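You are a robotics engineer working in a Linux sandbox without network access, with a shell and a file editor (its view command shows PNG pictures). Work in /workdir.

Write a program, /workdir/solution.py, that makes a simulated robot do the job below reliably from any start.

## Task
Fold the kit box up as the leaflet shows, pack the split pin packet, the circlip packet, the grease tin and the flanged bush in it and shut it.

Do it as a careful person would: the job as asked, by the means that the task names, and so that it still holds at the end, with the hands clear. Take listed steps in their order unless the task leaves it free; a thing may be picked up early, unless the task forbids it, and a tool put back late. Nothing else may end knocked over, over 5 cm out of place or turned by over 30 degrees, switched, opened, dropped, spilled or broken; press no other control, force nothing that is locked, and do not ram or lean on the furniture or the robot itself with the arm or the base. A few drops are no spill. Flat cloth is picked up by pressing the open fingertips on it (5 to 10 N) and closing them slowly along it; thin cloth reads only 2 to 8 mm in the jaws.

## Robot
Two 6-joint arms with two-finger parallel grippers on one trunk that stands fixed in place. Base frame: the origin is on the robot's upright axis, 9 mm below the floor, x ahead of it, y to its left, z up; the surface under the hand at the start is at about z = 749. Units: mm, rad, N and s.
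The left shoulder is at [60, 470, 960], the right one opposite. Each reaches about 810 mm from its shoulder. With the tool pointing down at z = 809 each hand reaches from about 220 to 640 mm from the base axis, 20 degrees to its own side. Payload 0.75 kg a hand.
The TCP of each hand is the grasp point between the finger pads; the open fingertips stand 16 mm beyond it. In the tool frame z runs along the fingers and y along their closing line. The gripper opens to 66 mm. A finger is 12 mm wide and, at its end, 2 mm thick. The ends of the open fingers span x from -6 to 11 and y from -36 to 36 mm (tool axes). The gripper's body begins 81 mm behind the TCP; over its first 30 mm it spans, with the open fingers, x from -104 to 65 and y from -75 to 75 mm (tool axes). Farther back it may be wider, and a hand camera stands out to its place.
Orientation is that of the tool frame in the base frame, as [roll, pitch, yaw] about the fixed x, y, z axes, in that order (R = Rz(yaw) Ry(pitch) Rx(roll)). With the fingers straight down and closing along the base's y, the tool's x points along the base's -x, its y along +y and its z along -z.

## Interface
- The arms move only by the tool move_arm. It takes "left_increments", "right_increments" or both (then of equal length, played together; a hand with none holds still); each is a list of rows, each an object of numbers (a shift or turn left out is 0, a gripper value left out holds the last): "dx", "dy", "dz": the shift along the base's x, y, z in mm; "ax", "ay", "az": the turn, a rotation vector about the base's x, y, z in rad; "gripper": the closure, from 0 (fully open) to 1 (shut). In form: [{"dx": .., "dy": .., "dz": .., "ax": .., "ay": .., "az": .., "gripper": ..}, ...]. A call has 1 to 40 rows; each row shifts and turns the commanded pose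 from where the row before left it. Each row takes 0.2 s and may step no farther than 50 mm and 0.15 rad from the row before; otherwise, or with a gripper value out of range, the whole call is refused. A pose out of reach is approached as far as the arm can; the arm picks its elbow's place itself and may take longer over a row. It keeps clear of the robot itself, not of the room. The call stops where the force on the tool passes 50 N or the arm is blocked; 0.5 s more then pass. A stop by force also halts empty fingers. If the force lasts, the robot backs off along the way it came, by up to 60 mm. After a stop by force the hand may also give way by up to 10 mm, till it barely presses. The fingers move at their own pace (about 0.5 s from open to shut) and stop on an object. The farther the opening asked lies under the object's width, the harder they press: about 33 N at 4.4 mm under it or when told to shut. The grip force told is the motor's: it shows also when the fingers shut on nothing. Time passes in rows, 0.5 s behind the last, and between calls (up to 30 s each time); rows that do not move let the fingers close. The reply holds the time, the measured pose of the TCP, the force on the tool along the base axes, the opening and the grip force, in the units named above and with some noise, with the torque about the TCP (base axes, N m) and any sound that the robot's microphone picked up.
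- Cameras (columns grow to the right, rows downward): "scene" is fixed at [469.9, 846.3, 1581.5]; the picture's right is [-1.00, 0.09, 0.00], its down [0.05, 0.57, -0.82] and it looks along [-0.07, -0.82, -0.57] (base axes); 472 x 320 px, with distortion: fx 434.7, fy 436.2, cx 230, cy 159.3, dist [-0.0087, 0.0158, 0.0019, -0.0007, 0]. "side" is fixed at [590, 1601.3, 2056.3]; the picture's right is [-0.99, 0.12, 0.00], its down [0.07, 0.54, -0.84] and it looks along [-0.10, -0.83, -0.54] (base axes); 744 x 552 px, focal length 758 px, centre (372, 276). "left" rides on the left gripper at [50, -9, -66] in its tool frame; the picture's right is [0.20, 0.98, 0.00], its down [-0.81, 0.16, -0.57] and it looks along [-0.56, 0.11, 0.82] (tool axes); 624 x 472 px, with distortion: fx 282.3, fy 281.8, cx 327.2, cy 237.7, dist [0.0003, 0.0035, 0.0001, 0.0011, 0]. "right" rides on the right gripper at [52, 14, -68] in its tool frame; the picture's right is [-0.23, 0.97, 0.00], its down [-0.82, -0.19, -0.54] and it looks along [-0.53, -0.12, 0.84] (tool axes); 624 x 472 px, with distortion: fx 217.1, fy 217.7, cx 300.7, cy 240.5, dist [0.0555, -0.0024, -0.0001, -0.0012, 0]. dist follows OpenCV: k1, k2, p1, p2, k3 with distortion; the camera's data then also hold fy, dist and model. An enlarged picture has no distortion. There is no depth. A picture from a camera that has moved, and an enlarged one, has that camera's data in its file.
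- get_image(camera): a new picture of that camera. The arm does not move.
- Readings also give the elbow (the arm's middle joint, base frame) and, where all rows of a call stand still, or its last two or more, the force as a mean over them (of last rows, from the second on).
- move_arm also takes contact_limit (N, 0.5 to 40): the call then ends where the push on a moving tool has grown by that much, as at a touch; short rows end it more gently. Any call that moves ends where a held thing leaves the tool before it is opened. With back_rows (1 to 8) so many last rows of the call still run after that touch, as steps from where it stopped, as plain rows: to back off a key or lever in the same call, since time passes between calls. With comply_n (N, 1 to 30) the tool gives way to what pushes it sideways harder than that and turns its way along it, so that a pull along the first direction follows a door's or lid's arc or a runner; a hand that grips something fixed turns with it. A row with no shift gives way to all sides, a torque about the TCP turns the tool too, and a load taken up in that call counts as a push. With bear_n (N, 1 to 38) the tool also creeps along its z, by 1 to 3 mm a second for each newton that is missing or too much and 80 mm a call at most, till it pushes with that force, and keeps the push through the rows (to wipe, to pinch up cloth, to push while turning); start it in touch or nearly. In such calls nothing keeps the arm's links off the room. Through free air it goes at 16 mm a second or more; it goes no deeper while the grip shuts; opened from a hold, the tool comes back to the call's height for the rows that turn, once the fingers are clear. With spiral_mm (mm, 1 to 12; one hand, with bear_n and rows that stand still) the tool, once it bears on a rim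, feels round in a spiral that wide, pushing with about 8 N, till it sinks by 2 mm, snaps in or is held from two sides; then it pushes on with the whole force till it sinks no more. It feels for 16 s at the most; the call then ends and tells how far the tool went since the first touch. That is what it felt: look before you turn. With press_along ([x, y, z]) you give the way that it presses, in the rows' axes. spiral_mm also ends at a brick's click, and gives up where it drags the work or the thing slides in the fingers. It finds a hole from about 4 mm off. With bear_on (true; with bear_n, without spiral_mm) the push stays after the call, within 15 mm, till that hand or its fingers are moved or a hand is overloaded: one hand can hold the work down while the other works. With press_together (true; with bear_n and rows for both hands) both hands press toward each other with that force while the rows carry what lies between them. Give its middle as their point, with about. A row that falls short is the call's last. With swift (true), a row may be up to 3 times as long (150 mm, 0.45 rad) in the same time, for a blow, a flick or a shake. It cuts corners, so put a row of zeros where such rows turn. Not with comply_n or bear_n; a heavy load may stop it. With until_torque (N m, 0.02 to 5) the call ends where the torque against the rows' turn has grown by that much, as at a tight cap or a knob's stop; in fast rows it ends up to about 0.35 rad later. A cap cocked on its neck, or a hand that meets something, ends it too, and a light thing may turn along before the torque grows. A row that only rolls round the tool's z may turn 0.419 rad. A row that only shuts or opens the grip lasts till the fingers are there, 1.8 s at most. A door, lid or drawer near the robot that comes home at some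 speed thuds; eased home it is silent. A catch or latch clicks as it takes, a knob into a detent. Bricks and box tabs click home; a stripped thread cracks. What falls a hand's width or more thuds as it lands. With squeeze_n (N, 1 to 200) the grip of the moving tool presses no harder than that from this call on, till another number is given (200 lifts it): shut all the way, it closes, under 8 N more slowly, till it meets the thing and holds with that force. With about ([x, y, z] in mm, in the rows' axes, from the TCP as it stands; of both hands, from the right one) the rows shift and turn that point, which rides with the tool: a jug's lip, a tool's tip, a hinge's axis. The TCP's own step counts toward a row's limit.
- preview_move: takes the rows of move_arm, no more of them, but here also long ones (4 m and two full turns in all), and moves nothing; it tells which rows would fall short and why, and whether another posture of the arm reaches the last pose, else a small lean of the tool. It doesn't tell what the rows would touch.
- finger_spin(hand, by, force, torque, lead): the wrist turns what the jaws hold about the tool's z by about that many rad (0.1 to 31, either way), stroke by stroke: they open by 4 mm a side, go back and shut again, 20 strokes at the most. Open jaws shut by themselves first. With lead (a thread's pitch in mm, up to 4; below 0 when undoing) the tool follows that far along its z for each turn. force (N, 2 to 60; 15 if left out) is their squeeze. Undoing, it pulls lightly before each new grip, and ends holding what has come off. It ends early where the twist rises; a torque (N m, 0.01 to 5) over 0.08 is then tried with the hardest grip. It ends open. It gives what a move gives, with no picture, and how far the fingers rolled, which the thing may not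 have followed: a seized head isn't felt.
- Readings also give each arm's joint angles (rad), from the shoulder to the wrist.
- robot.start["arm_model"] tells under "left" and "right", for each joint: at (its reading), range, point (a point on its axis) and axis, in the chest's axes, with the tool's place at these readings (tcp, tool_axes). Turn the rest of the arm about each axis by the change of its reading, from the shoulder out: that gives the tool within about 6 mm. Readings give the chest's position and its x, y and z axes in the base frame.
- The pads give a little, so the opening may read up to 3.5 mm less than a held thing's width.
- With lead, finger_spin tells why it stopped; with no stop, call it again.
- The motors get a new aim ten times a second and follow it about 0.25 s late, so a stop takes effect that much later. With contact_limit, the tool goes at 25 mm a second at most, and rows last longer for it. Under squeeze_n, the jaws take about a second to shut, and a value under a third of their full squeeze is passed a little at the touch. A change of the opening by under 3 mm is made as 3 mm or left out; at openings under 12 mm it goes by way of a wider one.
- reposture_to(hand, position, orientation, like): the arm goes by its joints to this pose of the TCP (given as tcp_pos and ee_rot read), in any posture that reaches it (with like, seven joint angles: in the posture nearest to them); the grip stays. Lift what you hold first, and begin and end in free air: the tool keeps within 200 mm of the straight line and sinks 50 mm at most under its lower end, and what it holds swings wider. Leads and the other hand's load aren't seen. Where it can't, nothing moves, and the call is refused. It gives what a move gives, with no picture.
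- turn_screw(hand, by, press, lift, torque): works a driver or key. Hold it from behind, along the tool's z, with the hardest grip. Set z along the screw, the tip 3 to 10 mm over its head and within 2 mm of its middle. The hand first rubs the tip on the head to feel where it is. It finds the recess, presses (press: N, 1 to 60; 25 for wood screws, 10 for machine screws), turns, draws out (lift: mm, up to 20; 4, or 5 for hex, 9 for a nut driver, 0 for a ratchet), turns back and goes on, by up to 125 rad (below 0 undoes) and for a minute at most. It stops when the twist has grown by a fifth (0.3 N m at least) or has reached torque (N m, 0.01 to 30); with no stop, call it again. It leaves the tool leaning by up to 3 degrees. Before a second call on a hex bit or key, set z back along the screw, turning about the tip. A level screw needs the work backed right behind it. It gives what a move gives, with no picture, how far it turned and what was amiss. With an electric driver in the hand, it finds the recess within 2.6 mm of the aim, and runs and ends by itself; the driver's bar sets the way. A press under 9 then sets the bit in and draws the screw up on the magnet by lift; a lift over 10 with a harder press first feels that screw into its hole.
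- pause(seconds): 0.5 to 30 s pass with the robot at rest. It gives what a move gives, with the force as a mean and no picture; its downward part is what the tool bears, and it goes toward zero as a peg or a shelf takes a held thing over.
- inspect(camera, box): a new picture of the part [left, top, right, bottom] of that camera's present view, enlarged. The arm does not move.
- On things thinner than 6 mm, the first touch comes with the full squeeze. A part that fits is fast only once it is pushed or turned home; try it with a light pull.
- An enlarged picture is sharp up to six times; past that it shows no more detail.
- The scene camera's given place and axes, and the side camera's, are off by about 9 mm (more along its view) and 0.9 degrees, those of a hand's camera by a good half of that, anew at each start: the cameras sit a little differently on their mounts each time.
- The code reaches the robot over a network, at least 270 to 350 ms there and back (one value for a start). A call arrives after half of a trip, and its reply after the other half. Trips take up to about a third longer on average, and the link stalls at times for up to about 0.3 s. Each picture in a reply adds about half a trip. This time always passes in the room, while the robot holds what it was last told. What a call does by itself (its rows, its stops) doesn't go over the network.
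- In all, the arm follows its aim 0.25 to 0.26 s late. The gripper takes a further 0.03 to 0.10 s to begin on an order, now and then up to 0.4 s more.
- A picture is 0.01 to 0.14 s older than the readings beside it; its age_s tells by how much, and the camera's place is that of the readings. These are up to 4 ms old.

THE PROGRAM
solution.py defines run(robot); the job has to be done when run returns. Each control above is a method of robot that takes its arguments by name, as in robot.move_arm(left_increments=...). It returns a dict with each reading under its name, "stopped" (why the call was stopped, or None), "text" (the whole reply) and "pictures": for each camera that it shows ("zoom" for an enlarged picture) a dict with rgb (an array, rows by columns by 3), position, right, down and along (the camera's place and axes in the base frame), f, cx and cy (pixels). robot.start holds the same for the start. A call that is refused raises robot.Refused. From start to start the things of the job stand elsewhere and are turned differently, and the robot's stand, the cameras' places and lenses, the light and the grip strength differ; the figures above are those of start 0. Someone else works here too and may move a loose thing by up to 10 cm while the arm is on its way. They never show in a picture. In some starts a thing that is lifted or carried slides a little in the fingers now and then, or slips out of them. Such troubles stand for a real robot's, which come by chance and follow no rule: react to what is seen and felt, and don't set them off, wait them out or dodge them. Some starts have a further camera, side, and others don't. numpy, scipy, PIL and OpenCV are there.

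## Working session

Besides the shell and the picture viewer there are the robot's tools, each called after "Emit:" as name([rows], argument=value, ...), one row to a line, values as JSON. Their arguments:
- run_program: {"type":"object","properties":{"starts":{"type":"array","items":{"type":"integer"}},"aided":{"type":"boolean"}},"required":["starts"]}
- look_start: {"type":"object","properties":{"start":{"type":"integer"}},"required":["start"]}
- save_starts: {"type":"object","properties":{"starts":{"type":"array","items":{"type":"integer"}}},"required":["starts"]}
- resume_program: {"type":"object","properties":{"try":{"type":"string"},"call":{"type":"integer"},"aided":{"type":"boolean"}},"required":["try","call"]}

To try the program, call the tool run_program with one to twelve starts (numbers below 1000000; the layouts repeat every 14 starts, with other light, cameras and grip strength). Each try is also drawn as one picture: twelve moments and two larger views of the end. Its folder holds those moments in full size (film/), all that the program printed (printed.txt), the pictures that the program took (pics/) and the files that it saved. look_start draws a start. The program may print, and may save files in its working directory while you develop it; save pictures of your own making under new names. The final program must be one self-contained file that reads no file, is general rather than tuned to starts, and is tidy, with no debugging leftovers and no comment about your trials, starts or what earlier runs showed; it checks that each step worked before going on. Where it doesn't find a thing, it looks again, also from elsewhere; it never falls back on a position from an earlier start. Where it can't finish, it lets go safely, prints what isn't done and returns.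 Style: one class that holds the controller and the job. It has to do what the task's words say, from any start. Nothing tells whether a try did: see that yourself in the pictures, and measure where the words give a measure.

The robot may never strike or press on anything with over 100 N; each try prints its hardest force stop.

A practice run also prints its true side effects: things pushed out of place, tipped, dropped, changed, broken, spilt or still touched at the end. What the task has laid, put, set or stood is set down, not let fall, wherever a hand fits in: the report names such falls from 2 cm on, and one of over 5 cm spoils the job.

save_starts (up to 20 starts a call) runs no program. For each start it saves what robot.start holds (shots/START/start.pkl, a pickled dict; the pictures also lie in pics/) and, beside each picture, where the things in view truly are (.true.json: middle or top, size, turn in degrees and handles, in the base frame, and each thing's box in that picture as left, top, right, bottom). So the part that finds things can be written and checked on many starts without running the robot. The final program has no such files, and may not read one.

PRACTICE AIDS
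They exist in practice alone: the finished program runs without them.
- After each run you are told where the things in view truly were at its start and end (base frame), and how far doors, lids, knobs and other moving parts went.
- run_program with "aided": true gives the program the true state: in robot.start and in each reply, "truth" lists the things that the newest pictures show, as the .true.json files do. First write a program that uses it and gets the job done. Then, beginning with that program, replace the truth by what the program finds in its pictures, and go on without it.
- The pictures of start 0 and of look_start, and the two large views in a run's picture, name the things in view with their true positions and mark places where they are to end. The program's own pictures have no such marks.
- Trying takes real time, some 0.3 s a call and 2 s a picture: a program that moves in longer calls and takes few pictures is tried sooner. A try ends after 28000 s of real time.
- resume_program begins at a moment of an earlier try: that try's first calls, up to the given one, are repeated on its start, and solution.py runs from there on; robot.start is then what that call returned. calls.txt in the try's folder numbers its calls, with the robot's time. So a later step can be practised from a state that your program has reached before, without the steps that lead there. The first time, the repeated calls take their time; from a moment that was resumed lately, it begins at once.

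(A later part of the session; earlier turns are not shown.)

```bash
cd /workdir; cp -r dev tmp/dev_087; cat dev/job.py
```

```text
from see import *

RIGHT, LEFT = 'right', 'left'
FRONT = ('front', 'top', 'inner')
NOTHING = np.zeros((0, 3))
HOOK = 44
LOCKED = {'front': 90, 'top': 86, 'inner': 94, ('side', 1): 89, ('side', -1): 89, ('front ear', 1): 90, ('front ear', -1): 90}
PINCHED = {'front': 90, 'top': 68, 'inner': 111, ('front ear', 1): 90, ('front ear', -1): 90}
SLOTS = (0, 32), (0, -23), (-54, 5), (54, 5)


def ray(angle):
    return np.array([np.cos(rad(angle)), 0, np.sin(rad(angle))])


def held(point, lean=0, flip=1, slant=0):
    """Fingertips at a point, closing along x, leaning toward x and slanting toward y (degrees)."""
    return pose(ry(rad(lean)) @ rx(rad(-slant)) @ np.c_[flip * EY, flip * EX, -EZ], point)


def raised(tip, height):
    return pose(place=(0, 0, height)) @ tip


def backed(tip, way):
    return tip @ pose(place=(0, 0, -way))


def ranked(*choices):
    """All combinations of the choices, each a dict of value and cost, the cheapest first."""
    return sorted(((sum(c[v] for c, v in zip(choices, values)), values) for values in itertools.product(*choices)),
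                  key=lambda entry: entry[0])


def costs(values, rate=0, best=0):
    return {value: rate * abs(value - best) if rate else 0 for value in values}


FLIPS = costs((1, -1))


class Job(See):
    things = np.zeros((0, 3))
    spare, attempt, squared = 18, 0, ()

    def crease(self, name, along=0, fold=None):
        """A frame on a crease: x runs out over the flat panel, z stands on its parent's inner face."""
        parent, point, axis, _ = PANELS[name]
        out = np.cross(EZ, axis)
        return (self.box @ self.frames({**self.fold, **(fold or {})})[parent]
                @ pose(np.c_[out, -axis, EZ], np.r_[point, CARD / 2] + along * np.abs(axis)))

    def pointing(self, hand, place, lean, swivel, roll):
        """The tool's axes when it leans toward its own shoulder, or `swivel` degrees off that way."""
        bearing = np.arctan2(*(self.shoulder[hand] - place)[1::-1]) + rad(swivel)
        return rz(bearing) @ ry(rad(lean)) @ rz(rad(roll - swivel)) @ rx(np.pi)

    # ------------------------------------------------------------------ room

    def arm_cloud(self, hand, q=None, width=None):
        _, points, tool = self.chain(hand, (self.goal[hand] if q is None else q) + self.zero[hand])
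        finger = FINGER + (self.width[hand] if width is None else width) / 2 * EY
        return np.concatenate([put(tool, np.r_[SHELL, finger, finger * [1, -1, 1]]),
                               *(spot + BALL for spot in np.linspace(points[2], points[3], 8))])

    def card_cloud(self, without=(), fold=None):
        frames = self.frames({**self.fold, **(fold or {})})
        cloud = np.concatenate([
            put(frames[name], lattice([*zip(np.min(panel[3], 0), np.max(panel[3], 0)), (1.5, 1.5)], 12))
            for name, panel in PANELS.items() if name not in without])
        return put(self.box, cloud[cloud[:, 2] > 9])

    def room(self, hand, q, width, rigid, card):
        """What an arm's posture has to spare, in about mm, and what limits it."""
        rooms = dict(limits=60 * min(*(q - LOW), *(HIGH - q)) - 2, wrist=60 * (q[4] - .15))
        if min(rooms.values()) > -1:
            _, points, tool = self.chain(hand, q + self.zero[hand])
            finger = FINGER + width / 2 * EY
            shell = put(tool, np.concatenate([SHELL, finger, finger * [1, -1, 1]]))
            height = shell[:, 2] - self.box[2, 3]
            rooms.update(platform=np.maximum(shell[:, 0] - 185, shell[:, 2] - 845).min(),
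                         bench=min(2 * (height[:len(SHELL)].min() - 3), 10 * (height.min() + 4)))
        rooms = {name: min(value, 4 * value) for name, value in rooms.items()}
        for name, cloud, margin in (('thing', rigid, 8), ('card', card, -3)):
            if len(cloud) and min(rooms.values()) > -4:
                way = unit(points[3] - points[2])
                along = np.clip((cloud - points[2]) @ way, 0, FOREARM)
                gap = norm(cloud - points[2] - along[:, None] * way, axis=1).min() - 34
                local = (cloud - tool[:3, 3]) @ tool[:3, :3]
                local = local[(np.abs(local - (-19, 0, -105)) < (115, 105, 150)).all(1)]
                if len(local):
                    outside = np.maximum(BLOCKS[:, None, :, 0] - local, local - BLOCKS[:, None, :, 1])
                    local[:, 1] = np.abs(local[:, 1]) - width / 2
                    gap = min(gap, (norm(np.maximum(outside, 0), axis=2) + np.minimum(outside.max(2), 0)).min(),
                              (local @ FINGER_FACES[:, :3].T + FINGER_FACES[:, 3]).max(1).min())
                rooms[name] = gap - margin
        return min((value, name) for name, value in rooms.items())

    def mind_platform(self, folds):
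        """The card's points on its way through these folds, which must stay clear of the robot's platform."""
        sweep = np.concatenate([self.card_cloud(fold=fold) for fold in folds])
        gap = sweep[:, 0].min() - PLATFORM[:, 0].max() + 6
        if gap < -4:
            raise RuntimeError('the card would meet the platform')
        self.spare = min(self.spare, gap)
        return sweep

    def check_grip(self, hand, low, high):
        if not self.dry and not low < self.now[hand + '_gripper_width'] < high:
            raise RuntimeError(f'the {hand} hand has no hold')

    def postures(self, hand, tips, q=None):
        for tip in tips:
            q = self.joints_for(hand, tip, q)
            yield q

    def choose(self, hand, path, options, width=OPEN, rigid=None, card=(), need=-4):
        """The option whose path has the most room for its cost; `rigid` may hold a cloud for each of its poses."""
        rigid = self.arm_cloud(OTHER[hand]) if rigid is None else rigid
        clouds = [np.r_[self.things, cloud] for cloud in (rigid if isinstance(rigid, list) else [rigid])]
        if self.attempt:
            extras = np.random.default_rng(self.attempt).uniform(0, 2, len(options))
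            options = sorted(((cost + extra, option) for (cost, option), extra in zip(options, extras)), key=lambda entry: entry[0])
        best, found = -np.inf, None
        why = {}  # dev
        for cost, option in options:
            least = (18, '')
            if least[0] - cost <= best:
                break
            for q, cloud in zip(self.postures(hand, path(*option)), itertools.cycle(clouds)):
                least = min(least, self.room(hand, q, width, cloud, card))
                if least[0] <= max(best + cost, need):
                    why[least[1]] = why.get(least[1], 0) + 1  # dev
                    break
            else:
                best, found, note = least[0] - cost, option, least
        if found is None:
            self.note(why)
            raise RuntimeError(f'the {hand} hand has no room')
        self.note('choose', hand[0], found, note[1], round(note[0]))
        self.spare = min(self.spare, note[0])
        return found

    def reach(self, hand, tip, width, height=40):
        """Goes up, across and down to a fingertip pose, clear of everything."""
        rigid, card = np.r_[self.things, self.arm_cloud(OTHER[hand])], self.card_cloud()
        here, last = self.wanted(hand), self.joints_for(hand, tip, None)
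        best, tips, rigid = -np.inf, None, np.r_[rigid, card]
        for cost, (level, detour) in ranked(costs((70, 100, 140, 190, 250), .017), costs((0, .5, 1), 4)):
            if 12 - cost <= best:
                break
            level += self.box[2, 3]
            up, over = raised(here, max(level - here[2, 3], 0)), raised(tip, max(level - tip[2, 3], height))
            a, b = self.joints_for(hand, up, self.goal[hand]), self.joints_for(hand, over, last)
            shares = np.linspace(0, 1, 13)[:, None]
            across = a + shares * (b - a) + 4 * detour * shares * (1 - shares) * (self.rest[hand] - (a + b) / 2)
            least = min(12, *(self.room(hand, q, OPEN, rigid, ())[0] for q in across))
            if least > -5 and least - cost > best:
                best, tips = least - cost, [up] + [self.tip_at(hand, q) for q in across[1:]]
        if tips is None:
            raise RuntimeError(f'the {hand} hand has no free way')
        self.move(hand, *tips, speed=170, push=(0, 0, 0), width=(self.width[hand], width))
        self.move(hand, tip, speed=70)
        self.settle(hand)

    def away(self, hand):
        self.reach(hand, self.tip_at(hand, self.rest[hand]), self.width[hand], 0)

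    def lift(self, hand, height=60):
        self.move(hand, raised(self.wanted(hand), 4), speed=20, push=(0, 0, 0), free=False)
        self.move(hand, raised(self.wanted(hand), height))

    def swept(self, hand, tips, width):
        return np.concatenate([self.arm_cloud(hand, q, width) for q in self.postures(hand, tips)])

    def stand(self, hand, spots, width, rigid=None, card=None):
        """Where the fingertips can stand on the flat card; open, they stand level."""
        def path(spot, lean, swivel, roll):
            place = put(self.box, (*spot, CARD))
            axes = self.pointing(hand, place, lean, swivel, roll + swivel)
            tip = pose(axes, place + (5 * abs(axes[2, 0]) + 2 * abs(axes[2, 1])) * EZ)
            return [tip, raised(tip, 35), raised(tip, 70)]
        options = ranked(spots, costs((0, 15, 25, 35, 45, 55), .1), costs(range(-90, 91, 30), .02),
                         costs((0, 180) if width else (-135, -90, -45, 0, 45, 90, 135), .01))
        return path(*self.choose(hand, path, options, width, rigid, self.card_cloud() if card is None else card))[0]

    def press(self, hand, tip, width, force=14):
        self.reach(hand, raised(tip, 6), width)
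        self.move(hand, tip, speed=15, push=(0, 0, -force))
        self.ease(hand)

    def ease(self, hand, most=33):
        if not self.dry and self.now[hand + '_force'][2] > most + 2:
            self.move(hand, push=self.push[hand] * most / self.now[hand + '_force'][2])

    def shift(self, target):
        spots = {(x, y): norm((x, y - 40)) / 20 for x in (-40, 0, 40) for y in (0, 40, 95, 150)}
        tip = self.stand(RIGHT, spots, OPEN)
        end = target @ inv(self.box) @ tip
        self.press(RIGHT, tip, OPEN)
        way = unit(end[:3, 3] - tip[:3, 3])
        self.move(RIGHT, push=4 * way - 14 * EZ)
        self.move(RIGHT, end, speed=30)
        self.tell('dragged', RIGHT)
        self.move(RIGHT, pose(place=(self.tip(RIGHT) - end)[:3, 3] * [1, 1, 0]) @ end, speed=30, push=-14 * EZ)
        self.lift(RIGHT)
        self.look(place=target)

    # ------------------------------------------------------------------ flat panels

    def span(self, name, foot, lean, width, flip, along, slant):
        """One fingertip stands on a panel's parent; the other lies farther out, raised by the lean."""
        low = CARD / 2 + 5 * abs(np.sin(rad(slant))) * np.cos(rad(lean)) + 2 * np.sin(rad(max(lean, 0)))
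        return self.crease(name, along) @ held(np.array([foot, 0, low]) + width / 2 * ray(lean), -lean, flip, slant)

    def catch(self, name, length, foot, way):
        """Stands astride a flat panel and takes its edge off the bench; the inner finger has to bear on the card."""
        leans = ((-2.3, -1.7, -1.1), (-3, -2.2, -1.4), (-1.6, -1.2, -.8))[self.attempt % 3]
        downs = [self.span(name, foot, lean, length - foot, *way) for lean in leans]
        self.squeeze = 200
        self.reach(RIGHT, raised(downs[0], 5), OPEN)
        for down in downs:
            if self.pressing(RIGHT):
                self.move(RIGHT, raised(down, 6), speed=20, push=(0, 0, 0), free=False)
                self.move(RIGHT, width=OPEN, free=False)
            self.move(RIGHT, down, speed=10, push=-12 * EZ)
            self.tell('down', RIGHT)
            self.move(RIGHT, width=length - foot - 2)
            self.move(RIGHT, push=-24 * EZ)
            self.tell('caught', RIGHT)
            if self.dry or self.now['right_grasp_force'] > 1.5:
                break
        self.ease(RIGHT, 30)
        push, self.squeeze = 1.08 * self.push[RIGHT] - 4 * self.crease(name)[:3, 0], (11, 16, 14)[self.attempt % 3]
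        self.move(RIGHT, self.span(name, foot, 2, length - foot, *way), speed=4, push=push, width=length)
        self.tell('raised', RIGHT)
        return push

    def prise(self, name, length, alongs, top=36):
        """Raises a flat panel by its edge: one finger stands on its parent, the other draws the edge in."""
        foot = length - 58

        def path(*way):
            return [self.span(name, foot, lean, 58 + foot * lean / 90, *way) for lean in np.linspace(0, top, 6)]
        way = self.choose(RIGHT, path, ranked(FLIPS, alongs, costs(range(-20, 21, 10), .2)), card=self.card_cloud([name]))
        tips, push, raised_by = path(*way), self.catch(name, length, foot, way), 0
        for self.squeeze, part in ((self.squeeze, tips[1:3]), (8, tips[3:])):
            self.move(RIGHT, *part, speed=20, push=push, width=length)
            self.tell('prised', RIGHT)
            raised_by += 11.5 * (self.dry or self.now['right_grasp_force'] > 2.5)
        back = [self.span(name, foot, lean, OPEN - 2, *way) for lean in (*np.linspace(top, 20, 4), 0)]
        self.move(RIGHT, push=-8 * EZ)
        self.move(RIGHT, tips[-1], back[0], speed=7, width=(length - foot / 2, OPEN), push=-3 * EZ)
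        self.move(RIGHT, *back[1:-1], speed=30)
        self.move(RIGHT, raised(back[-2], 8), speed=20, push=(0, 0, 0))
        self.move(RIGHT, raised(back[-1], 50))
        self.look({name: raised_by})

    def bend(self, name, length, final, alongs, then=()):
        """Takes a half raised panel by its faces and turns it about its crease."""
        angle = self.fold[name]
        depth = min(17, length * np.sin(rad(angle)) - 3)

        def closing(now, flip, along, slant, lean):
            skew = rad(90 - now - lean)
            width = depth * np.tan(skew) + CARD / np.cos(skew)
            point = length * ray(now) - depth * ray(90 - lean) - (width / 2 - 1) * ray(-lean)
            return self.crease(name, along) @ held(point, lean, flip, slant), width

        def turning(fold, flip, along, slant):
            return self.crease(name, along, fold) @ held((length - depth) * ray(fold[name]), 90 - fold[name], flip, slant)

        def path(*way):
            folds = [{name: now} for now in np.linspace(90 - way[3], final, 7)] + list(then)
            return [closing(angle, *way)[0]] + [turning(fold, *way[:3]) for fold in folds]
        way = self.choose(RIGHT, path, ranked(FLIPS, alongs, costs(range(-30, 31, 10), .2), costs((10, 5, 0), .2, 10)), 20,
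                          card=self.card_cloud([key for key, panel in PANELS.items() if name in (key, panel[0])]))
        tips, widths = zip(*[closing(now, *way) for now in np.linspace(angle, 90 - way[3], 6)])
        self.squeeze = 30
        self.reach(RIGHT, tips[0], min(widths[0] + 20, OPEN))
        self.move(RIGHT, width=0, free=False)
        self.move(RIGHT, *tips[:2], speed=8, free=False)
        self.move(RIGHT, *tips[2:], speed=15, free=False)
< truncated lines 284-988 >
...ame'], (unit(ring) * part['sides'][1] / 2 if part['round'] else ring) + PART_HEIGHT * EZ)

    def ferry(self, part, hands):
        """The hand, and its poses, that best take a part from where it lies to a free place in the box."""
        others = [self.part_cloud(other) for other in self.parts[1:] + self.packed_parts()]
        card, plans, spare = np.concatenate([self.card_cloud(), *others]), [], self.spare
        free = [slot for slot in range(len(SLOTS)) if slot not in self.packed]
        free = [slot for slot in free if (slot < 2) == part['round']] or free
        places = {(slot, shift): abs(shift) / 9 + slot % 2 * (6 if slot < 2 else 0)
                  for slot in free for shift in ((0,) if slot < 2 else (0, 9, 18, -9))}

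        def opening(skew):
            return min((part['sides'][0] + 12) / np.cos(rad(skew)) + abs(skew) / 6, OPEN)

        def take(twist, skew, tilt, lean):
            tip = part['frame'] @ pose(rz(rad(twist + skew))) @ held((0, 0, 0), tilt, 1, lean)
            ends = put(inv(self.tray) @ tip, [(x, y * opening(skew), 0) for x in (-6, 6) for y in (-.5, .5)])
            outside = (np.abs(ends) - TRAY)[:, :2].max(1)
            ground = np.where((-11 < outside) & (outside < 20), 11, TRAY_FLOOR)
            tip = raised(tip, max((ground + 2 - ends[:, 2]).max(), 5))
            return [tip, backed(tip, 90), raised(tip, 70)]

        def leave(place, twist, tilt, lean):
            spot = np.r_[SLOTS[place[0]], CARD] + place[1] * EY
            tip = self.box @ pose(rz(rad(twist)), spot) @ held((0, 0, 7 + abs(tilt) / 4), tilt, 1, lean)
            return [tip, raised(tip, 70)]
        twists, skews = (range(0, 360, 30), (0,)) if part['round'] else ((0, 180), (-12, 0, 12))
        grips = ranked(costs(twists), costs(skews, .3), costs(range(-15, 16, 5), .6), costs(range(-40, 41, 5), .2))
        grips = [(cost, grip) for cost, grip in grips
                 if take(*grip)[0][2, 3] - self.box[2, 3] + .38 * abs(grip[2]) - .07 * abs(grip[3]) < TRAY_FLOOR + PART_HEIGHT - 1]
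        for hand in hands:
            self.spare, rigid = 18, self.arm_cloud(OTHER[hand], self.rest[OTHER[hand]])
            try:
                _, skew, tilt, lean = first = self.choose(hand, take, grips, opening(0), rigid, card)
                turns = (0, -15, 15, -30, 30, -45, 45) if part['round'] else (0, -6, 6)
                options = ranked(places, {half + twist + skew / 4: abs(twist) / turns[-1] for half in (0, 180) for twist in turns},
                                 costs(range(tilt - 10, tilt + 11, 5), .5, tilt), costs(range(lean - 20, lean + 21, 5), .3, lean))
                last = self.choose(hand, leave, options, opening(0) - 4, rigid, card, 0)
            except RuntimeError:
                continue
            start, end = take(*first)[0], leave(*last)[0]
            low = put(end @ inv(start) @ part['frame'], border(part['sides'] / 2, 10)[0])[:, 2].min() - self.box[2, 3] - CARD
            plans.append((self.spare - np.abs(first[1:]) @ (.3, .6, .2), self.spare, hand, start, raised(end, -low), opening(skew), skew, last[0][0]))
        if not plans:
            raise RuntimeError('no hand can take the part to the box')
        _, least, *plan = max(plans, key=lambda plan: plan[0])
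        self.spare = min(spare, least)
        return plan

    def holds(self, hand):
        return self.now[hand + '_gripper_width'] > 10

    def grasp(self, hand, part, take, width, skew):
        """Shuts the fingers on a part; one that is caught askew is turned where it lies and taken anew."""
        self.reach(hand, raised(take, 25), width, 0)
        self.move(hand, take, speed=30, free=False)
        self.move(hand, width=0, free=False)
        self.wait(1)
        self.tell('grip', hand)
        caught = self.now[hand + '_gripper_width']
        if skew and caught > part['sides'][0] + 3.5:
            angle = np.sign(skew) * min(2.6 * (caught + 2 - part['sides'][0]), 28)
            self.move(hand, pose(rz(rad(angle)) @ take[:3, :3], take[:3, 3]), speed=20, free=False)
            if self.now[hand + '_gripper_width'] > caught - 4:
                self.move(hand, width=width, free=False)
            self.move(hand, take, speed=20, free=False)
            self.move(hand, width=0, free=False)
            self.wait(1)
            self.tell('grip', hand)

    def transfer(self, hand, take, leave):
        """Lays a part down at a pose given in the box; if the hand does not get down there, it brings the part back."""
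        for target in (self.box @ leave, take):
            if self.holds(hand):
                self.move(hand, raised(self.wanted(hand), 30), speed=50, push=(0, 0, 0), free=False)
            if self.holds(hand):
                self.reach(hand, raised(target, 55), 0, 15)
            if self.holds(hand) and target is not take:
                self.look()
                target = self.box @ leave
                self.move(hand, raised(target, 50))
            if not self.holds(hand):
                raise RuntimeError('the part is not in the fingers')
            self.move(hand, target, speed=25, push=-2 * EZ)
            self.tell('laid', hand)
            if (self.tip(hand) - target)[2, 3] < 12:
                break
        self.move(hand, width=self.now[hand + '_gripper_width'] + 8, push=(0, 0, 0), free=False)
        self.move(hand, raised(target, 75), speed=60)
        if target is take:
            raise RuntimeError('the part did not go into the box')

    def draw_near(self, part):
        """Drags a part by its top toward the nearer hand."""
        start = put(part['frame'], (0, 0, PART_HEIGHT + 3))
        hand = self.nearest(start)
        end = start + 110 * unit((self.shoulder[hand] - start) * [1, 1, 0])
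        if part['where'] == 'tray':
            end = put(self.tray, np.clip(put(inv(self.tray), end), np.r_[50 - TRAY[:2], 0], np.r_[TRAY[:2] - 50, 50]))

        def path(lean, roll):
            tips = [pose(self.pointing(hand, start, lean, 0, roll), place) for place in (start, end)]
            return [*tips, raised(tips[0], 50)]
        self.clear(OTHER[hand])
        tips = path(*self.choose(hand, path, ranked(costs(range(0, 61, 10), .1), costs((0, 180))), 20, card=self.card_cloud()))
        self.press(hand, tips[0], 20, 4)
        self.move(hand, tips[1], speed=40)
        self.tell('drawn', hand)
        self.lift(hand)

    def topple(self, hand, part):
        """Tips a part that stands on edge over till it falls flat."""
        def path(twist, side, lean):
            edge = part['frame'] @ pose(rz(rad(twist))) @ pose(place=9 * side * EX)
            tips = [edge @ pose(ry(rad(side * tilt))) @ held((-9 * side, 0, 28), 0, 1, lean) for tilt in (0, 20, 40)]
            return [*tips, backed(tips[-1], 60), raised(tips[0], 50)]
        tips = path(*self.choose(hand, path, ranked(costs((0, 180)), FLIPS, costs(range(-40, 41, 10), .2)), 40, card=self.card_cloud()))
        self.squeeze = 8
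        self.reach(hand, tips[0], 50)
        self.move(hand, width=0, free=False)
        self.move(hand, *tips[1:3], speed=25, free=False)
        self.move(hand, width=28, free=False)
        self.move(hand, tips[3], speed=40)

    def pack(self):
        part = self.parts[0]
        if part['where'] == 'box' and self.attempt > 2:
            return self.count_in(part, min(set(range(len(SLOTS))) - set(self.packed),
                                           key=lambda slot: norm(put(self.box, (*SLOTS[slot], 0)) - part['frame'][:3, 3])))
        self.map_things(tray=False)
        try:
            hand, take, *_ = self.ferry(part, HANDS)
        except RuntimeError:
            if self.dry or part['where'] == 'box':
                raise
            self.parts = []
            return self.draw_near(part)
        if self.dry:
            return
        self.clear(OTHER[hand])
        self.squeeze = 12 if part['round'] else 9
        self.reach(hand, backed(take, 90), OPEN, 0)
        shot = self.shoot(hand)
        self.log('near', [shot])
        near = self.near(part, self.parts_on(part['where'], shot), 25)
        if not near and self.attempt < 2:
            raise RuntimeError('the part is not where it was')
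        near = near or [part]
        if near[0]['whole'] and near[0]['sides'][0] < 26 and self.attempt < 4:
            self.parts = []
            return self.topple(hand, near[0])
        if near[0]['whole']:
            part = dict(near[0], round=part['round'], frame=pose(part['frame'][:3, :3], near[0]['frame'][:3, 3]) if part['round'] else near[0]['frame'])
        self.note('part', part['frame'][:2, 3], part['sides'], near[0]['whole'])
        hand, take, leave, width, skew, slot = self.ferry(part, [hand])
        self.grasp(hand, part, take, width, skew)
        leave = inv(self.box) @ leave
        self.transfer(hand, take, leave)
        self.move(hand, width=OPEN)
        shot, part = self.shoot(hand), dict(part, frame=self.box @ leave @ inv(take) @ part['frame'])
        self.log('laid', [shot])
        near = self.near(part, self.parts_on('box', shot), 20) or self.near(part, self.parts_on('box', self.hover(RIGHT, self.box[:3, 3], 220)), 20)
        if not near:
            raise RuntimeError('the part is not seen in the box')
        self.note('seen', put(inv(self.box), near[0]['frame'][:3, 3]), near[0]['sides'])
        self.count_in(dict(part, frame=near[0]['frame']), slot)

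    def count_in(self, part, slot):
        self.packed, self.parts = {**self.packed, slot: dict(part, frame=inv(self.box) @ part['frame'])}, self.parts[1:]

    # ------------------------------------------------------------------ the whole job

    def let_go(self):
        """Frees the hands, last the one that holds the box down."""
        for hand in sorted(HANDS, key=self.pressing):
            width = min(self.now[hand + '_gripper_width'] + (15 if self.fast or hand == LEFT else OPEN), OPEN)
            for way in (backed(raised(self.tip(hand), 25), 35), raised(self.tip(hand), 50)):
                try:
                    self.move(hand, self.tip(hand), push=(0, 0, 0), free=False)
                    self.move(hand, raised(self.wanted(hand), 5), width=width, free=False)
                    self.move(hand, way, speed=40)
                    break
                except (RuntimeError, self.robot.Refused) as error:
                    print(f'letting go: {error}')

    def review(self):
        """Takes the hands away and sees anew how the box stands."""
        self.let_go()
        self.parts = []
        self.map_things()
        with contextlib.suppress(RuntimeError):
            self.look()
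        for hand in HANDS:
            self.clear(hand)
        shots = self.glance() + [self.hover(RIGHT, put(self.box, (0, 60, 30)), 240)]
        self.refit(shots)

    def work(self):
        """Goes on with the first step that is not done, and returns the names of those left."""
        steps, tries, upset = self.steps(), [], False
        while True:
            try:
                if upset:
                    self.review()
                left = [step for step in steps if not step[3]()]
                if not left or tries.count(left[0][0]) == 8:
                    return [step[0] for step in left]
                name, action = left[0][:2]
                self.attempt, upset = tries.count(name), False
                tries.append(name)
                self.begin(steps.index(left[0]), name)
                if action is type(self).pack and not self.parts:
                    self.scan()
                self.relocate(self.best_place(left))
                action(self)
                self.map_things()
            except (RuntimeError, ValueError, self.robot.Refused) as error:
                print(f'{tries[-1]}: {error}')
                if upset:
                    return [step[0] for step in steps if not step[3]()]
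                upset = True

    def run(self):
        left = ['find the box, the tray and the leaflet']
        try:
            self.survey()
            left = self.work()
            if left:
                self.let_go()
            for hand in HANDS:
                self.clear(hand)
        except (RuntimeError, self.robot.Refused) as error:
            print(error)
        print('Not done: ' + ', '.join(left) if left else 'The box is folded, packed and shut.')

    def steps(self):
        """The job: for each step its name, its action, where it wants the box, and its check."""
        def panel(name, action, angle, *wishes):
            return (f"fold the {'right' if name[1] > 0 else 'left'} {name[0]}", lambda job: action(job, name), wishes,
                    lambda: self.fold[name] > angle and (name[0] != 'side' or name in self.squared))
        kind = type(self)
        return [
            panel(('side', 1), kind.fold_side, 68, ('platform', 150, 10, 225), ('platform', 146, -128, 190), (RIGHT, 0, 0, -500)),
            panel(('side', -1), kind.fold_side, 68, (RIGHT, -150, 0, -565), ('tray', -150, 0, 40), ('platform', 110, -128, 190)),
            panel(('back ear', 1), kind.fold_ear, 62, ('platform', 110, 68, 280), ('platform', -80, -100, 280), (LEFT, -80, -100, -650)),
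            panel(('back ear', -1), kind.fold_ear, 62, (RIGHT, -110, 68, -530), ('platform', -80, -100, 290), (LEFT, -80, -100, -650)),
            panel(('front ear', 1), kind.fold_ear, 62, ('platform', 110, -68, 272), (LEFT, -80, -100, -670)),
            panel(('front ear', -1), kind.fold_ear, 62, (RIGHT, -110, -68, -530), ('platform', -40, -160, 280), (LEFT, -80, -160, -650)),
            ('crease the front wall', kind.start_front,
             [('platform', 96, -165, 194), ('platform', -120, -200, 280), ('edge', 0, -175, 0), (RIGHT, 0, -145, -565), (LEFT, -85, -150, -675)],
             lambda: sum(self.fold[name] for name in FRONT) > 24),
            ('lock the front wall', kind.fold_front,
             [('platform', 96, -165, 198), ('platform', -120, -200, 245), (LEFT, -80, 0, -750), (RIGHT, 40, -70, -540)],
             lambda: 'front' in self.fast),
            panel(('wing', 1), kind.fold_wing, 87, ('platform', 138, 200, 260), (RIGHT, 0, 200, -440), ('leaflet', 138, 200, 70)),
            panel(('wing', -1), kind.fold_wing, 87, (RIGHT, -138, 200, -560), ('tray', -138, 200, 40), ('leaflet', -138, 200, 70)),
            ('raise the back wall', kind.raise_back,
             [(RIGHT, 0, 294, -560), ('leaflet', 0, 294, 70), (LEFT, -100, 0, -690), (LEFT, -400, 0, -740)],
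             lambda: self.fold['back'] + self.fold['lid'] > 33),
            *[(f'pack part {count} of 4', kind.pack, [(LEFT, 0, 0, -670)] * (norm(self.tray[:2, 3] - self.shoulder[RIGHT][:2]) > 640).item(),
               lambda count=count: len(self.packed) >= count) for count in (1, 2, 3, 4)],
            ('shut the lid', kind.shut, [(LEFT, -55, -63, -680), ('platform', -55, -180, 230), (RIGHT, 0, 200, -520)],
             lambda: self.fold['back'] + self.fold['lid'] > 174)]
```

```bash
cd /workdir; sed -n 284,640p dev/job.py
```

```text
        self.tell('pinched', RIGHT)
        self.check_grip(RIGHT, .9, 9)
        self.move(RIGHT, *path(*way)[2:8], speed=20, free=False)
        self.tell('bent', RIGHT)
        return way[:3], length - depth

    def let_back(self, name, way, radius):
        flip, along, slant = way
        tips = [self.crease(name, along) @ held(radius * ray(now), 90 - now, flip, slant) for now in np.linspace(132, 78, 5)]
        self.wait(4)
        self.move(RIGHT, *tips, speed=25, free=False)
        self.move(RIGHT, width=30, free=False)
        self.move(RIGHT, backed(self.wanted(RIGHT), 45))
        self.look({name: 78})

    def overfold(self, name, alongs, foot, stages, seconds):
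        """One finger stands on a panel's parent, the other bends the panel so far that it will spring back to square."""
        widths = [width for _, width in stages]

        def path(*way):
            return [self.span(name, foot, *stage, *way) for stage in stages]
        tips = path(*self.choose(RIGHT, path, ranked(FLIPS, alongs, costs(range(-20, 21, 10), .2)), 20, card=self.card_cloud([name])))
        self.squeeze = 200
        self.press(RIGHT, tips[0], OPEN, 16)
        self.tell('stood', RIGHT)
        self.move(RIGHT, *tips, speed=10, width=widths)
        self.wait(seconds)
        self.tell('flat', RIGHT)
        self.move(RIGHT, *tips[::-1], speed=20, width=widths[::-1], push=-8 * EZ)
        self.lift(RIGHT, 70)

    def fold_side(self, name):
        """Stands a side up; its ears give way outward meanwhile."""
        alongs = costs((-45, -20, 0, 20, 45), .05)
        self.mind_platform([{name: 25}, {name: 138}])
        self.clear(LEFT)
        if self.fold[name] < 15:
            self.prise(name, 49.2, alongs)
        if 15 <= self.fold[name] < 67:
            self.let_back(name, *self.bend(name, 49.2, 138, alongs))
        if self.fold[name] >= 67:
            self.overfold(name, alongs, -40, ((16, OPEN), (29, 55), (35, 43), (36, 32), (35, 23)), 4)
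            self.squared = {*self.squared, name}
            self.look({name: 88, ('front ear', name[1]): -15, ('back ear', name[1]): -15})

    # ------------------------------------------------------------------ one hand holds, one pushes

    def pressing(self, hand):
        return self.push[hand][2] < -5

    def clear(self, hand):
        if self.pressing(hand):
            self.lift(hand)
        if np.abs(self.goal[hand] - self.rest[hand]).max() > .05:
            self.away(hand)

    def pair(self, hand, path, options, width, rigid, card, partner):
        """A way for one hand, and what `partner` chooses for the other beside it."""
        spare, plans = self.spare, []
        while len(plans) < 6 and all(plan[0] < 8 for plan in plans):
            self.spare, way = 18, None
            try:
                way = self.choose(hand, path, options, width, rigid, card)
                other = partner([self.arm_cloud(hand, q, width) for q in self.postures(hand, path(*way))])
                plans.append((self.spare, way, other))
            except RuntimeError:
                plans += [(-np.inf, None, None)] * (2 if way else 6)
            options = [option for option in options if option[1] != way]
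        least, way, other = max(plans, key=lambda plan: plan[0])
        self.spare = min(spare, least)
        if way is None:
            raise RuntimeError('the hands have no room')
        return way, other

    def team_up(self, hand, path, options, width, spots, moving, folds, stance=0, later=NOTHING):
        """Chooses a way for one hand, and sets the other on the card where it is out of that way."""
        holder, card = OTHER[hand], self.card_cloud(moving)
        sweep = self.mind_platform(folds)
        if self.pressing(holder) and self.room(holder, self.goal[holder], stance, (), sweep)[0] > 0:
            with contextlib.suppress(RuntimeError):
                return self.choose(hand, path, options, width, None, card, 5)
        way, stand = self.pair(hand, path, options, width, later, card,
                               lambda clouds: self.stand(holder, spots, stance, np.concatenate(clouds), sweep))
        self.clear(hand)
        if self.pressing(holder):
            self.lift(holder)
        self.press(holder, stand, stance, 25 if stance else 14)
        return way

    def fold_ear(self, name):
        side, start = ('side', name[1]), max(self.fold[name], self.fold[name] / 3)
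        folds = [{name: angle, side: np.interp(angle, (0, 90), (min(self.fold[side] + 6, 88), 87))}
                 for angle in np.linspace(start, 138, 9)]

        def path(flip, radius, slant):
            tips = [self.crease(name, 4 * name[1], fold) @ pose(ry(-rad(fold[name]))) for fold in folds]
            up = np.sign(tips[0][2, 1])
            grip = pose(rz(up * rad(slant)) @ np.c_[flip * up * EX, flip * EZ, -up * EY], radius * EX)
            tips = [tip @ grip for tip in tips]
            return [raised(tips[0], 50)] + tips + [raised(tips[5], 50)]
        corner = self.crease(name)[:3, 3]
        spots = {(x, y): max(0, 220 - norm(put(self.box, (x, y, 0)) - corner)) / 40
                 for x in (-80, -40, 0, 40, 80) for y in (-160, -100, -40, 30)}
        options = ranked(FLIPS, costs((40, 32), .3, 40), costs((0, 10, 20, 30), .12))
        tips = path(*self.team_up(RIGHT, path, options, 20, spots, [name, side], folds[::2]))[1:-1]
        self.squeeze = 30
        self.reach(RIGHT, tips[0], 40 - min(start, 0))
        self.move(RIGHT, width=0, free=False)
        self.check_grip(RIGHT, .9, 9)
        self.move(RIGHT, *tips[1:], speed=35, free=False)
        self.tell('ear', RIGHT)
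        self.wait(4)
        self.move(RIGHT, *tips[-2:4:-1], speed=35, free=False)
        self.move(RIGHT, width=30, free=False)
        self.move(RIGHT, raised(self.wanted(RIGHT), 50))
        self.look({name: 80})

    def follow(self, tip):
        """Takes the box to have slid back or forth as far as the right hand stands off this pose."""
        self.box = self.box @ pose(place=EY * (self.box[:3, 1] @ (self.tip(RIGHT) - tip)[:3, 3]))

    def start_front(self):
        """Creases the front wall's top first: the right hand prises the edge up, the left sweeps it over."""
        points = 49.2 * EX + [(95, 0, 50), (59, 0, 9), (40, 0, 7), (31, 0, 20), (22, 0, 33), 41 * ray(64), 42 * ray(74)]

        def sweep(along, lean, slant, twist):
            return [self.crease('front', along) @ pose(rz(rad(twist)), point) @ held(-15 * ray(-lean), lean, 1, slant) for point in points]

        def hold(*way):
            return [self.span('top', -6, lean, width, *way) for lean, width in ((0, 60), (10, 59.4), (19, 58.8), (21, OPEN), (36, OPEN))]

        def partner(clouds):
            options = ranked(costs((-85, -60), .05, -85), costs((30, 40, 45, 50, 55), .2, 40), costs(range(-40, 21, 10), .1),
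                             costs(range(-45, 16, 15), .1))
            return self.choose(LEFT, sweep, options, 30, [np.concatenate(clouds[::2]), *[np.r_[clouds[2], clouds[4]]] * 2, *clouds[4:] * 4], card)
        card = self.card_cloud(FRONT)
        self.mind_platform([{'top': 25, 'inner': 10}])
        options = ranked(FLIPS, costs((0, 25), .08, 25), costs(range(-10, 21, 10), .15))
        right, left = self.pair(RIGHT, hold, options, OPEN, NOTHING, card, partner)
        self.clear(RIGHT)
        if self.pressing(LEFT):
            self.lift(LEFT)
        self.reach(LEFT, sweep(*left)[0], 30, 0)
        if self.fold['top'] > 15:
            self.press(RIGHT, hold(*right)[4], OPEN, 16)
            self.move(LEFT, sweep(*left)[1], speed=40, free=False)
        else:
            push, self.squeeze = self.catch('top', 54.1, -6, right), 11
            self.move(RIGHT, *hold(*right)[1:3], speed=20, push=push, width=54)
            self.tell('prised', RIGHT)
            if not self.dry and self.now['right_grasp_force'] < 2.5 and self.fold['top'] + self.fold['inner'] < 10:
                raise RuntimeError('the edge did not come up')
            self.follow(hold(*right)[2])
            self.move(LEFT, *sweep(*left)[1:3], speed=40, free=False)
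            self.tell('under', LEFT, RIGHT)
            self.move(RIGHT, push=push / 2)
            self.move(RIGHT, *hold(*right)[2:4], speed=7, width=(57, OPEN), push=push / 2 * EZ)
            self.move(RIGHT, hold(*right)[4], speed=30)
        self.move(RIGHT, push=-19 * EZ - self.box[:3, 1])
        self.ease(RIGHT, 28)
        self.tell('leaned', LEFT, RIGHT)
        self.follow(hold(*right)[4])
        tips = sweep(*left)
        self.move(LEFT, tips[2], speed=40, free=False)
        self.move(LEFT, *tips[3:], speed=20, push=[6 * self.crease('front')[:3, :3] @ ray(a) for a in (105, 120, 132, 142)])
        self.tell('top', LEFT, RIGHT)
        self.move(LEFT, *tips[-2:2:-1], raised(tips[1], 12), tips[0], speed=40, push=(0, 0, 0), free=False)
        self.move(RIGHT, push=-3 * EZ)
        self.move(RIGHT, hold(*right)[3], speed=30)
        self.lift(RIGHT)
        self.look({'top': 33, 'inner': 2})

    def push_front(self):
        """The left hand's lower fingertip raises the front wall against the sides and bears on it; the right hand holds the floor."""
        front, top, inner = (self.fold[name] for name in FRONT)
        stages = np.array([(front, top, inner), *((angle, top + 20, inner + 5) for angle in np.linspace(front + 6, 74, 5)), (86, 80, inner + 5)])
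        stages[:, 1] = np.minimum(stages[:, 1], np.maximum(167 - inner - stages[:, 0], top))
        points = [49.2 * ray(a) + 7 * ray(b) + (14 if inner < 40 else 3) * ray(c) - 2 * ray(c + 90) for a, b, c in stages.cumsum(1)]
        points.insert(0, points[0] + (36 * ray(14) if front < 20 else max(38 * ray(front + top + inner)[0] + 14, 20) * EX))

        def path(along, first, more, slant, twist):
            leans = np.interp([point[0] for point in points], (-25, 70), (first + more, first))
            tips = [self.crease('front', along) @ pose(rz(rad(twist)), point) @ held(-OPEN / 2 * ray(-lean), lean, 1, slant)
                    for point, lean in zip(points, leans)]
            return [raised(tips[0], 50), *tips]
        options = ranked(costs((-85, -60), .1, -85), costs(range(30, 56, 5), .2, 40), costs((0, 10, 20), .1),
                         costs(range(-30, 21, 10), .1), costs((0, -15, -30), .1))
        options = [option for option in options if sum(option[1][1:3]) <= 60]
        spots = {(x, y): abs(x + 20) / 40 + y / 5 for x in (-50, -20, 20, 50) for y in (10, 25, 40)}
        hook = self.hooking(self.swept(LEFT, path(-85, 45, 10, -10, -30)[-1:], OPEN))
        folds = [dict(zip(FRONT, stage)) for stage in stages[::2]]
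        tips = path(*self.team_up(LEFT, path, options, OPEN, spots, FRONT, folds, OPEN, [NOTHING] * len(points) + [self.swept(RIGHT, hook[:6:2], HOOK)]))[1:]
        self.reach(LEFT, tips[0], OPEN)
        self.move(RIGHT, push=self.push[RIGHT] * EZ - 2.5 * self.box[:3, 1])
        pushes = [force * self.crease('front')[:3, :3] @ ray(angle + 135) for force, angle in zip((0, 2, 4, 4, 4, 4), stages[:, 0])]
        self.move(LEFT, *tips[1:4], speed=25, push=pushes[:3])
        self.tell('front', LEFT, RIGHT)
        self.move(LEFT, *tips[4:], speed=30, push=pushes[3:] + [2 * self.box[:3, 1] - 6 * EZ])
        self.tell('front', LEFT, RIGHT)
        self.move(LEFT, pose(place=-self.box[:3, 1]) @ self.tip(LEFT), speed=10, push=self.box[:3, 1] - 9 * EZ)
        self.tell('front', LEFT, RIGHT)
        if not 42 < (self.tip(LEFT) - self.box)[2, 3] - OPEN / 2 * abs(self.tip(LEFT)[2, 1]) < 72:
            raise RuntimeError('the finger is not on the front wall')
        self.lift(RIGHT)
        self.look({'front': 89, 'top': (stages[-1, 1] + top + 25) / 2, 'inner': inner + 3})
        self.tell('front', LEFT)
        if self.fold['front'] < 68:
            raise RuntimeError('the front wall is not up')

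    def lean_on(self, spots, overhang, skew, rigid=None, least=40):
        """The pose in which the back of the left hand's shut fingers lies on a wall's top edge."""
        def path(spot, lean, swivel, roll):
            place = put(self.box, spot)
            axes = self.pointing(LEFT, place, lean, swivel, roll + swivel)
            ahead = unit(axes[:, 2] * [1, 1, 0])
            tip = pose(axes, place + overhang * ahead + (2 - overhang * np.tan(rad(67.4 - lean))) * EZ)
            return [tip, raised(tip, 40)]
        options = []
        for cost, option in ranked(spots, costs(range(least, 66, 5), .2, 43), costs(range(-60, 61, 10), .05), costs((90, -90))):
            inward = -np.sign(option[0][0]) * EX if abs(option[0][0]) > 95 else EY
            square = unit(path(*option)[0][:2, 2]) @ (self.box[:3, :3] @ inward)[:2]
            if square > np.cos(rad(skew)):
                options.append((cost + 5 * (1 - square), option))
        return path(*self.choose(LEFT, path, sorted(options), 0, rigid))[0]

    def hooking(self, rigid=None):
        """The right hand's way over the front wall: the inner finger rolls it over, the outer one keeps it upright."""
        stages = ((-26, 82, 8, 56), (-36, 65, 8, 56), (-39, 49, 8, 56), (-41, 45, 6, 40), (-36, 28, -4, 38), (-33, 9.5, -11, 36),
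                  (-5, 13, -11, 0), (-7, 12, -1, 0), (-8, 15, 8, 0))

        def path(flip, along, slant, twist):
            return [self.crease('front', along) @ pose(rz(rad(twist))) @ held((x, 0, z) + width / 2 * ray(-lean), lean, flip, slant)
                    for x, z, lean, width in stages]
        options = ranked(FLIPS, costs((40, 55, 70), .1, 55), costs((-10, 0, 10, 20), .2), costs((0, 8, -8), .4))
        options = [option for option in options if option[1][1] + option[1][2] <= 80]
        return path(*self.choose(RIGHT, path, options, HOOK, rigid))

    def hook(self):
        """The right hand rolls the inner wall down and pinches it against the front wall."""
        tips = inv(self.box) @ self.hooking()
        self.squeeze, self.clicked = 200, False
        self.reach(RIGHT, self.box @ tips[0], 56, 20)
        self.move(RIGHT, *self.box @ tips[1:3], speed=20, push=np.outer((4, 6), -EZ))
        self.tell('hook', RIGHT, LEFT)
        for force in (2, 4, 6):
            self.move(RIGHT, self.wanted(RIGHT), self.box @ tips[3], speed=10, push=force * self.box[:3, 1] - 8 * EZ, width=(self.width[RIGHT], 40))
            self.tell('hook', RIGHT)
            self.look({'front': 89, 'top': 82, 'inner': 20, ('front ear', 1): 90, ('front ear', -1): 90})
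            if (tips[3] - inv(self.box) @ self.tip(RIGHT))[1, 3] < 8:
                break
        else:
            raise RuntimeError('the front wall does not come upright')
        self.move(RIGHT, self.wanted(RIGHT), *self.box @ tips[4:6], speed=15, push=np.outer((8, 8, 3), -EZ) + self.box[:3, 1], width=(40, 36, 36))
        self.tell('hook', RIGHT)
        self.move(LEFT, raised(self.tip(LEFT), 8), speed=8, push=(0, 0, 0), free=False)
        self.move(LEFT, backed(raised(self.wanted(LEFT), 10), 50))
        shut, upright, rocked = self.box @ tips[6:]
        self.move(RIGHT, shut, speed=20, width=0, push=-EZ)
        self.tell('hook', RIGHT)
        self.move(RIGHT, upright, speed=20)
        for _ in range(3):
            self.tell('hook', RIGHT)
            if self.dry or self.now['right_gripper_width'] < 14:
                break
            self.move(RIGHT, rocked, upright, speed=20)
        self.check_grip(RIGHT, 7, 24)
        across = tips[7]
        twist = pose(place=across[:3, 3]) @ pose(rz(-np.arctan(across[0, 1] / across[1, 1]))) @ pose(place=-across[:3, 3])
        self.look(PINCHED, self.box @ twist)

    def press_ridge(self, planned):
        """The left hand presses the pinched wall's tabs home; for want of room the right draws the box back first."""
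        for share in (.5, 1, None):
            try:
                tip = self.lean_on({(x, -63.5, 54): abs(x + 55) / 10 for x in (-70, -55)}, 15, 50)
                break
            except RuntimeError:
                if share is None:
                    raise
                target = blend(self.box, planned, share)
                self.move(RIGHT, target @ inv(self.box) @ self.wanted(RIGHT), speed=30)
                self.look(PINCHED, target)
        self.squeeze = 6
        self.move(RIGHT)
        self.press(LEFT, tip, 0, 12)
        for squeeze in (None, 9, 6):
            if squeeze:
                self.move(LEFT, raised(tip, 4), push=(0, 0, 0), free=False)
                for self.squeeze, width in ((200, 15), (200, 0), (200, 12.5), (squeeze, 0)):
                    self.move(RIGHT, width=width, push=(0, 0, 0), free=False)
            for force in (20, 26, 32):
                self.tell('ridge', LEFT, RIGHT)
                if not self.clicked:
                    self.move(RIGHT, push=(14 - force) * EZ)
                    self.move(LEFT, tip, push=-force * EZ)
            if self.clicked or self.dry:
                break
        self.move(RIGHT, width=14, push=(0, 0, 0), free=False)
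        self.move(LEFT, push=-22 * EZ)
        self.tell('ridge', LEFT, RIGHT)
        if not (self.clicked or self.dry):
            raise RuntimeError('the tabs did not click')
        self.move(RIGHT, width=30, free=False)
        self.move(RIGHT, backed(self.wanted(RIGHT), 60))
        self.lift(LEFT)
        self.look(LOCKED)
        if self.fold['front'] > 78:
            self.fold.update(LOCKED)
            self.fast = set(LOCKED)

    def carry(self, target):
        """Slides the box to a new place by one of its walls."""
        def path(name, along, flip, slant):
            angle = self.fold[name]
            grip = inv(self.box) @ self.crease(name, along) @ held(28 * ray(angle) - 3.5 * (name == 'front') * EX, 90 - angle, flip, slant)
            tips = [blend(self.box, target, share) @ grip for share in np.linspace(0, 1, 5)]
            return [raised(tips[0], 50), *tips, raised(tips[-1], 50)]
        walls = {name: 0 for name in (('side', 1), ('side', -1), 'front') if self.fold[name] > 60} or {('wing', 1): 0}
        options = ranked(walls, costs((0, 30) if ('wing', 1) in walls else (-40, 0, 40), .02), FLIPS, costs(range(-30, 31, 15), .1))
        tips = path(*self.choose(RIGHT, path, options, 30, card=self.card_cloud([*walls, *FRONT, ('front ear', 1), ('front ear', -1)])))
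        self.squeeze = 20
        self.reach(RIGHT, tips[1], 36)
        self.move(RIGHT, width=0, free=False)
        self.check_grip(RIGHT, .9, 16)
        self.move(RIGHT, *tips[2:-1], speed=50, free=False)
        self.tell('carried', RIGHT)
        self.move(RIGHT, width=36, free=False)
        self.move(RIGHT, tips[-1])
        self.look(place=target)

    def hold_wall(self):
        if not self.pressing(LEFT):
            self.clear(RIGHT)
            self.press(LEFT, self.lean_on({(-100, y, 50.7): abs(y - 20) / 8 for y in (-20, 0, 20)}, 27, 68), 0, 18)

    def fold_wing(self, name):
        alongs = costs((0, 14, 28), .1, 14)
        self.mind_platform([{name: 25}])
        self.clear(LEFT)
        if self.fold[name] < 17:
            self.prise(name, 40.8, alongs)
        if 17 <= self.fold[name] < 65:
            self.let_back(name, *self.bend(name, 40.8, 138, alongs))
        if self.fold[name] >= 65:
            self.overfold(name, alongs, -46, ((20, OPEN), (29, 54), (33, 41), (32, 31), (22, 23), (5, 20)), .5)
            self.look({name: 99})

    def raise_back(self):
        alongs = costs((-50, -25, 0, 25, 50), .03)
        self.hold_wall()
        if self.fold['flap'] < 17:
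            self.prise('flap', 40.1, alongs)
        if self.fold['flap'] < 17:
            return
        stages = ((0, 0, 60), (12, 8, 48), (30, 12, 44), (50, 12, 42), (68, 12, 42), (85, 14, 42))
        (flip, along, slant), radius = self.bend('flap', 40.1, 98, alongs, [dict(zip(('back', 'lid', 'flap'), stage)) for stage in stages])
        tips = [self.crease('flap', along, {'back': back, 'lid': lid}) @ held(radius * ray(flap) + 3 * EX, 90 - flap, flip, slant)
```

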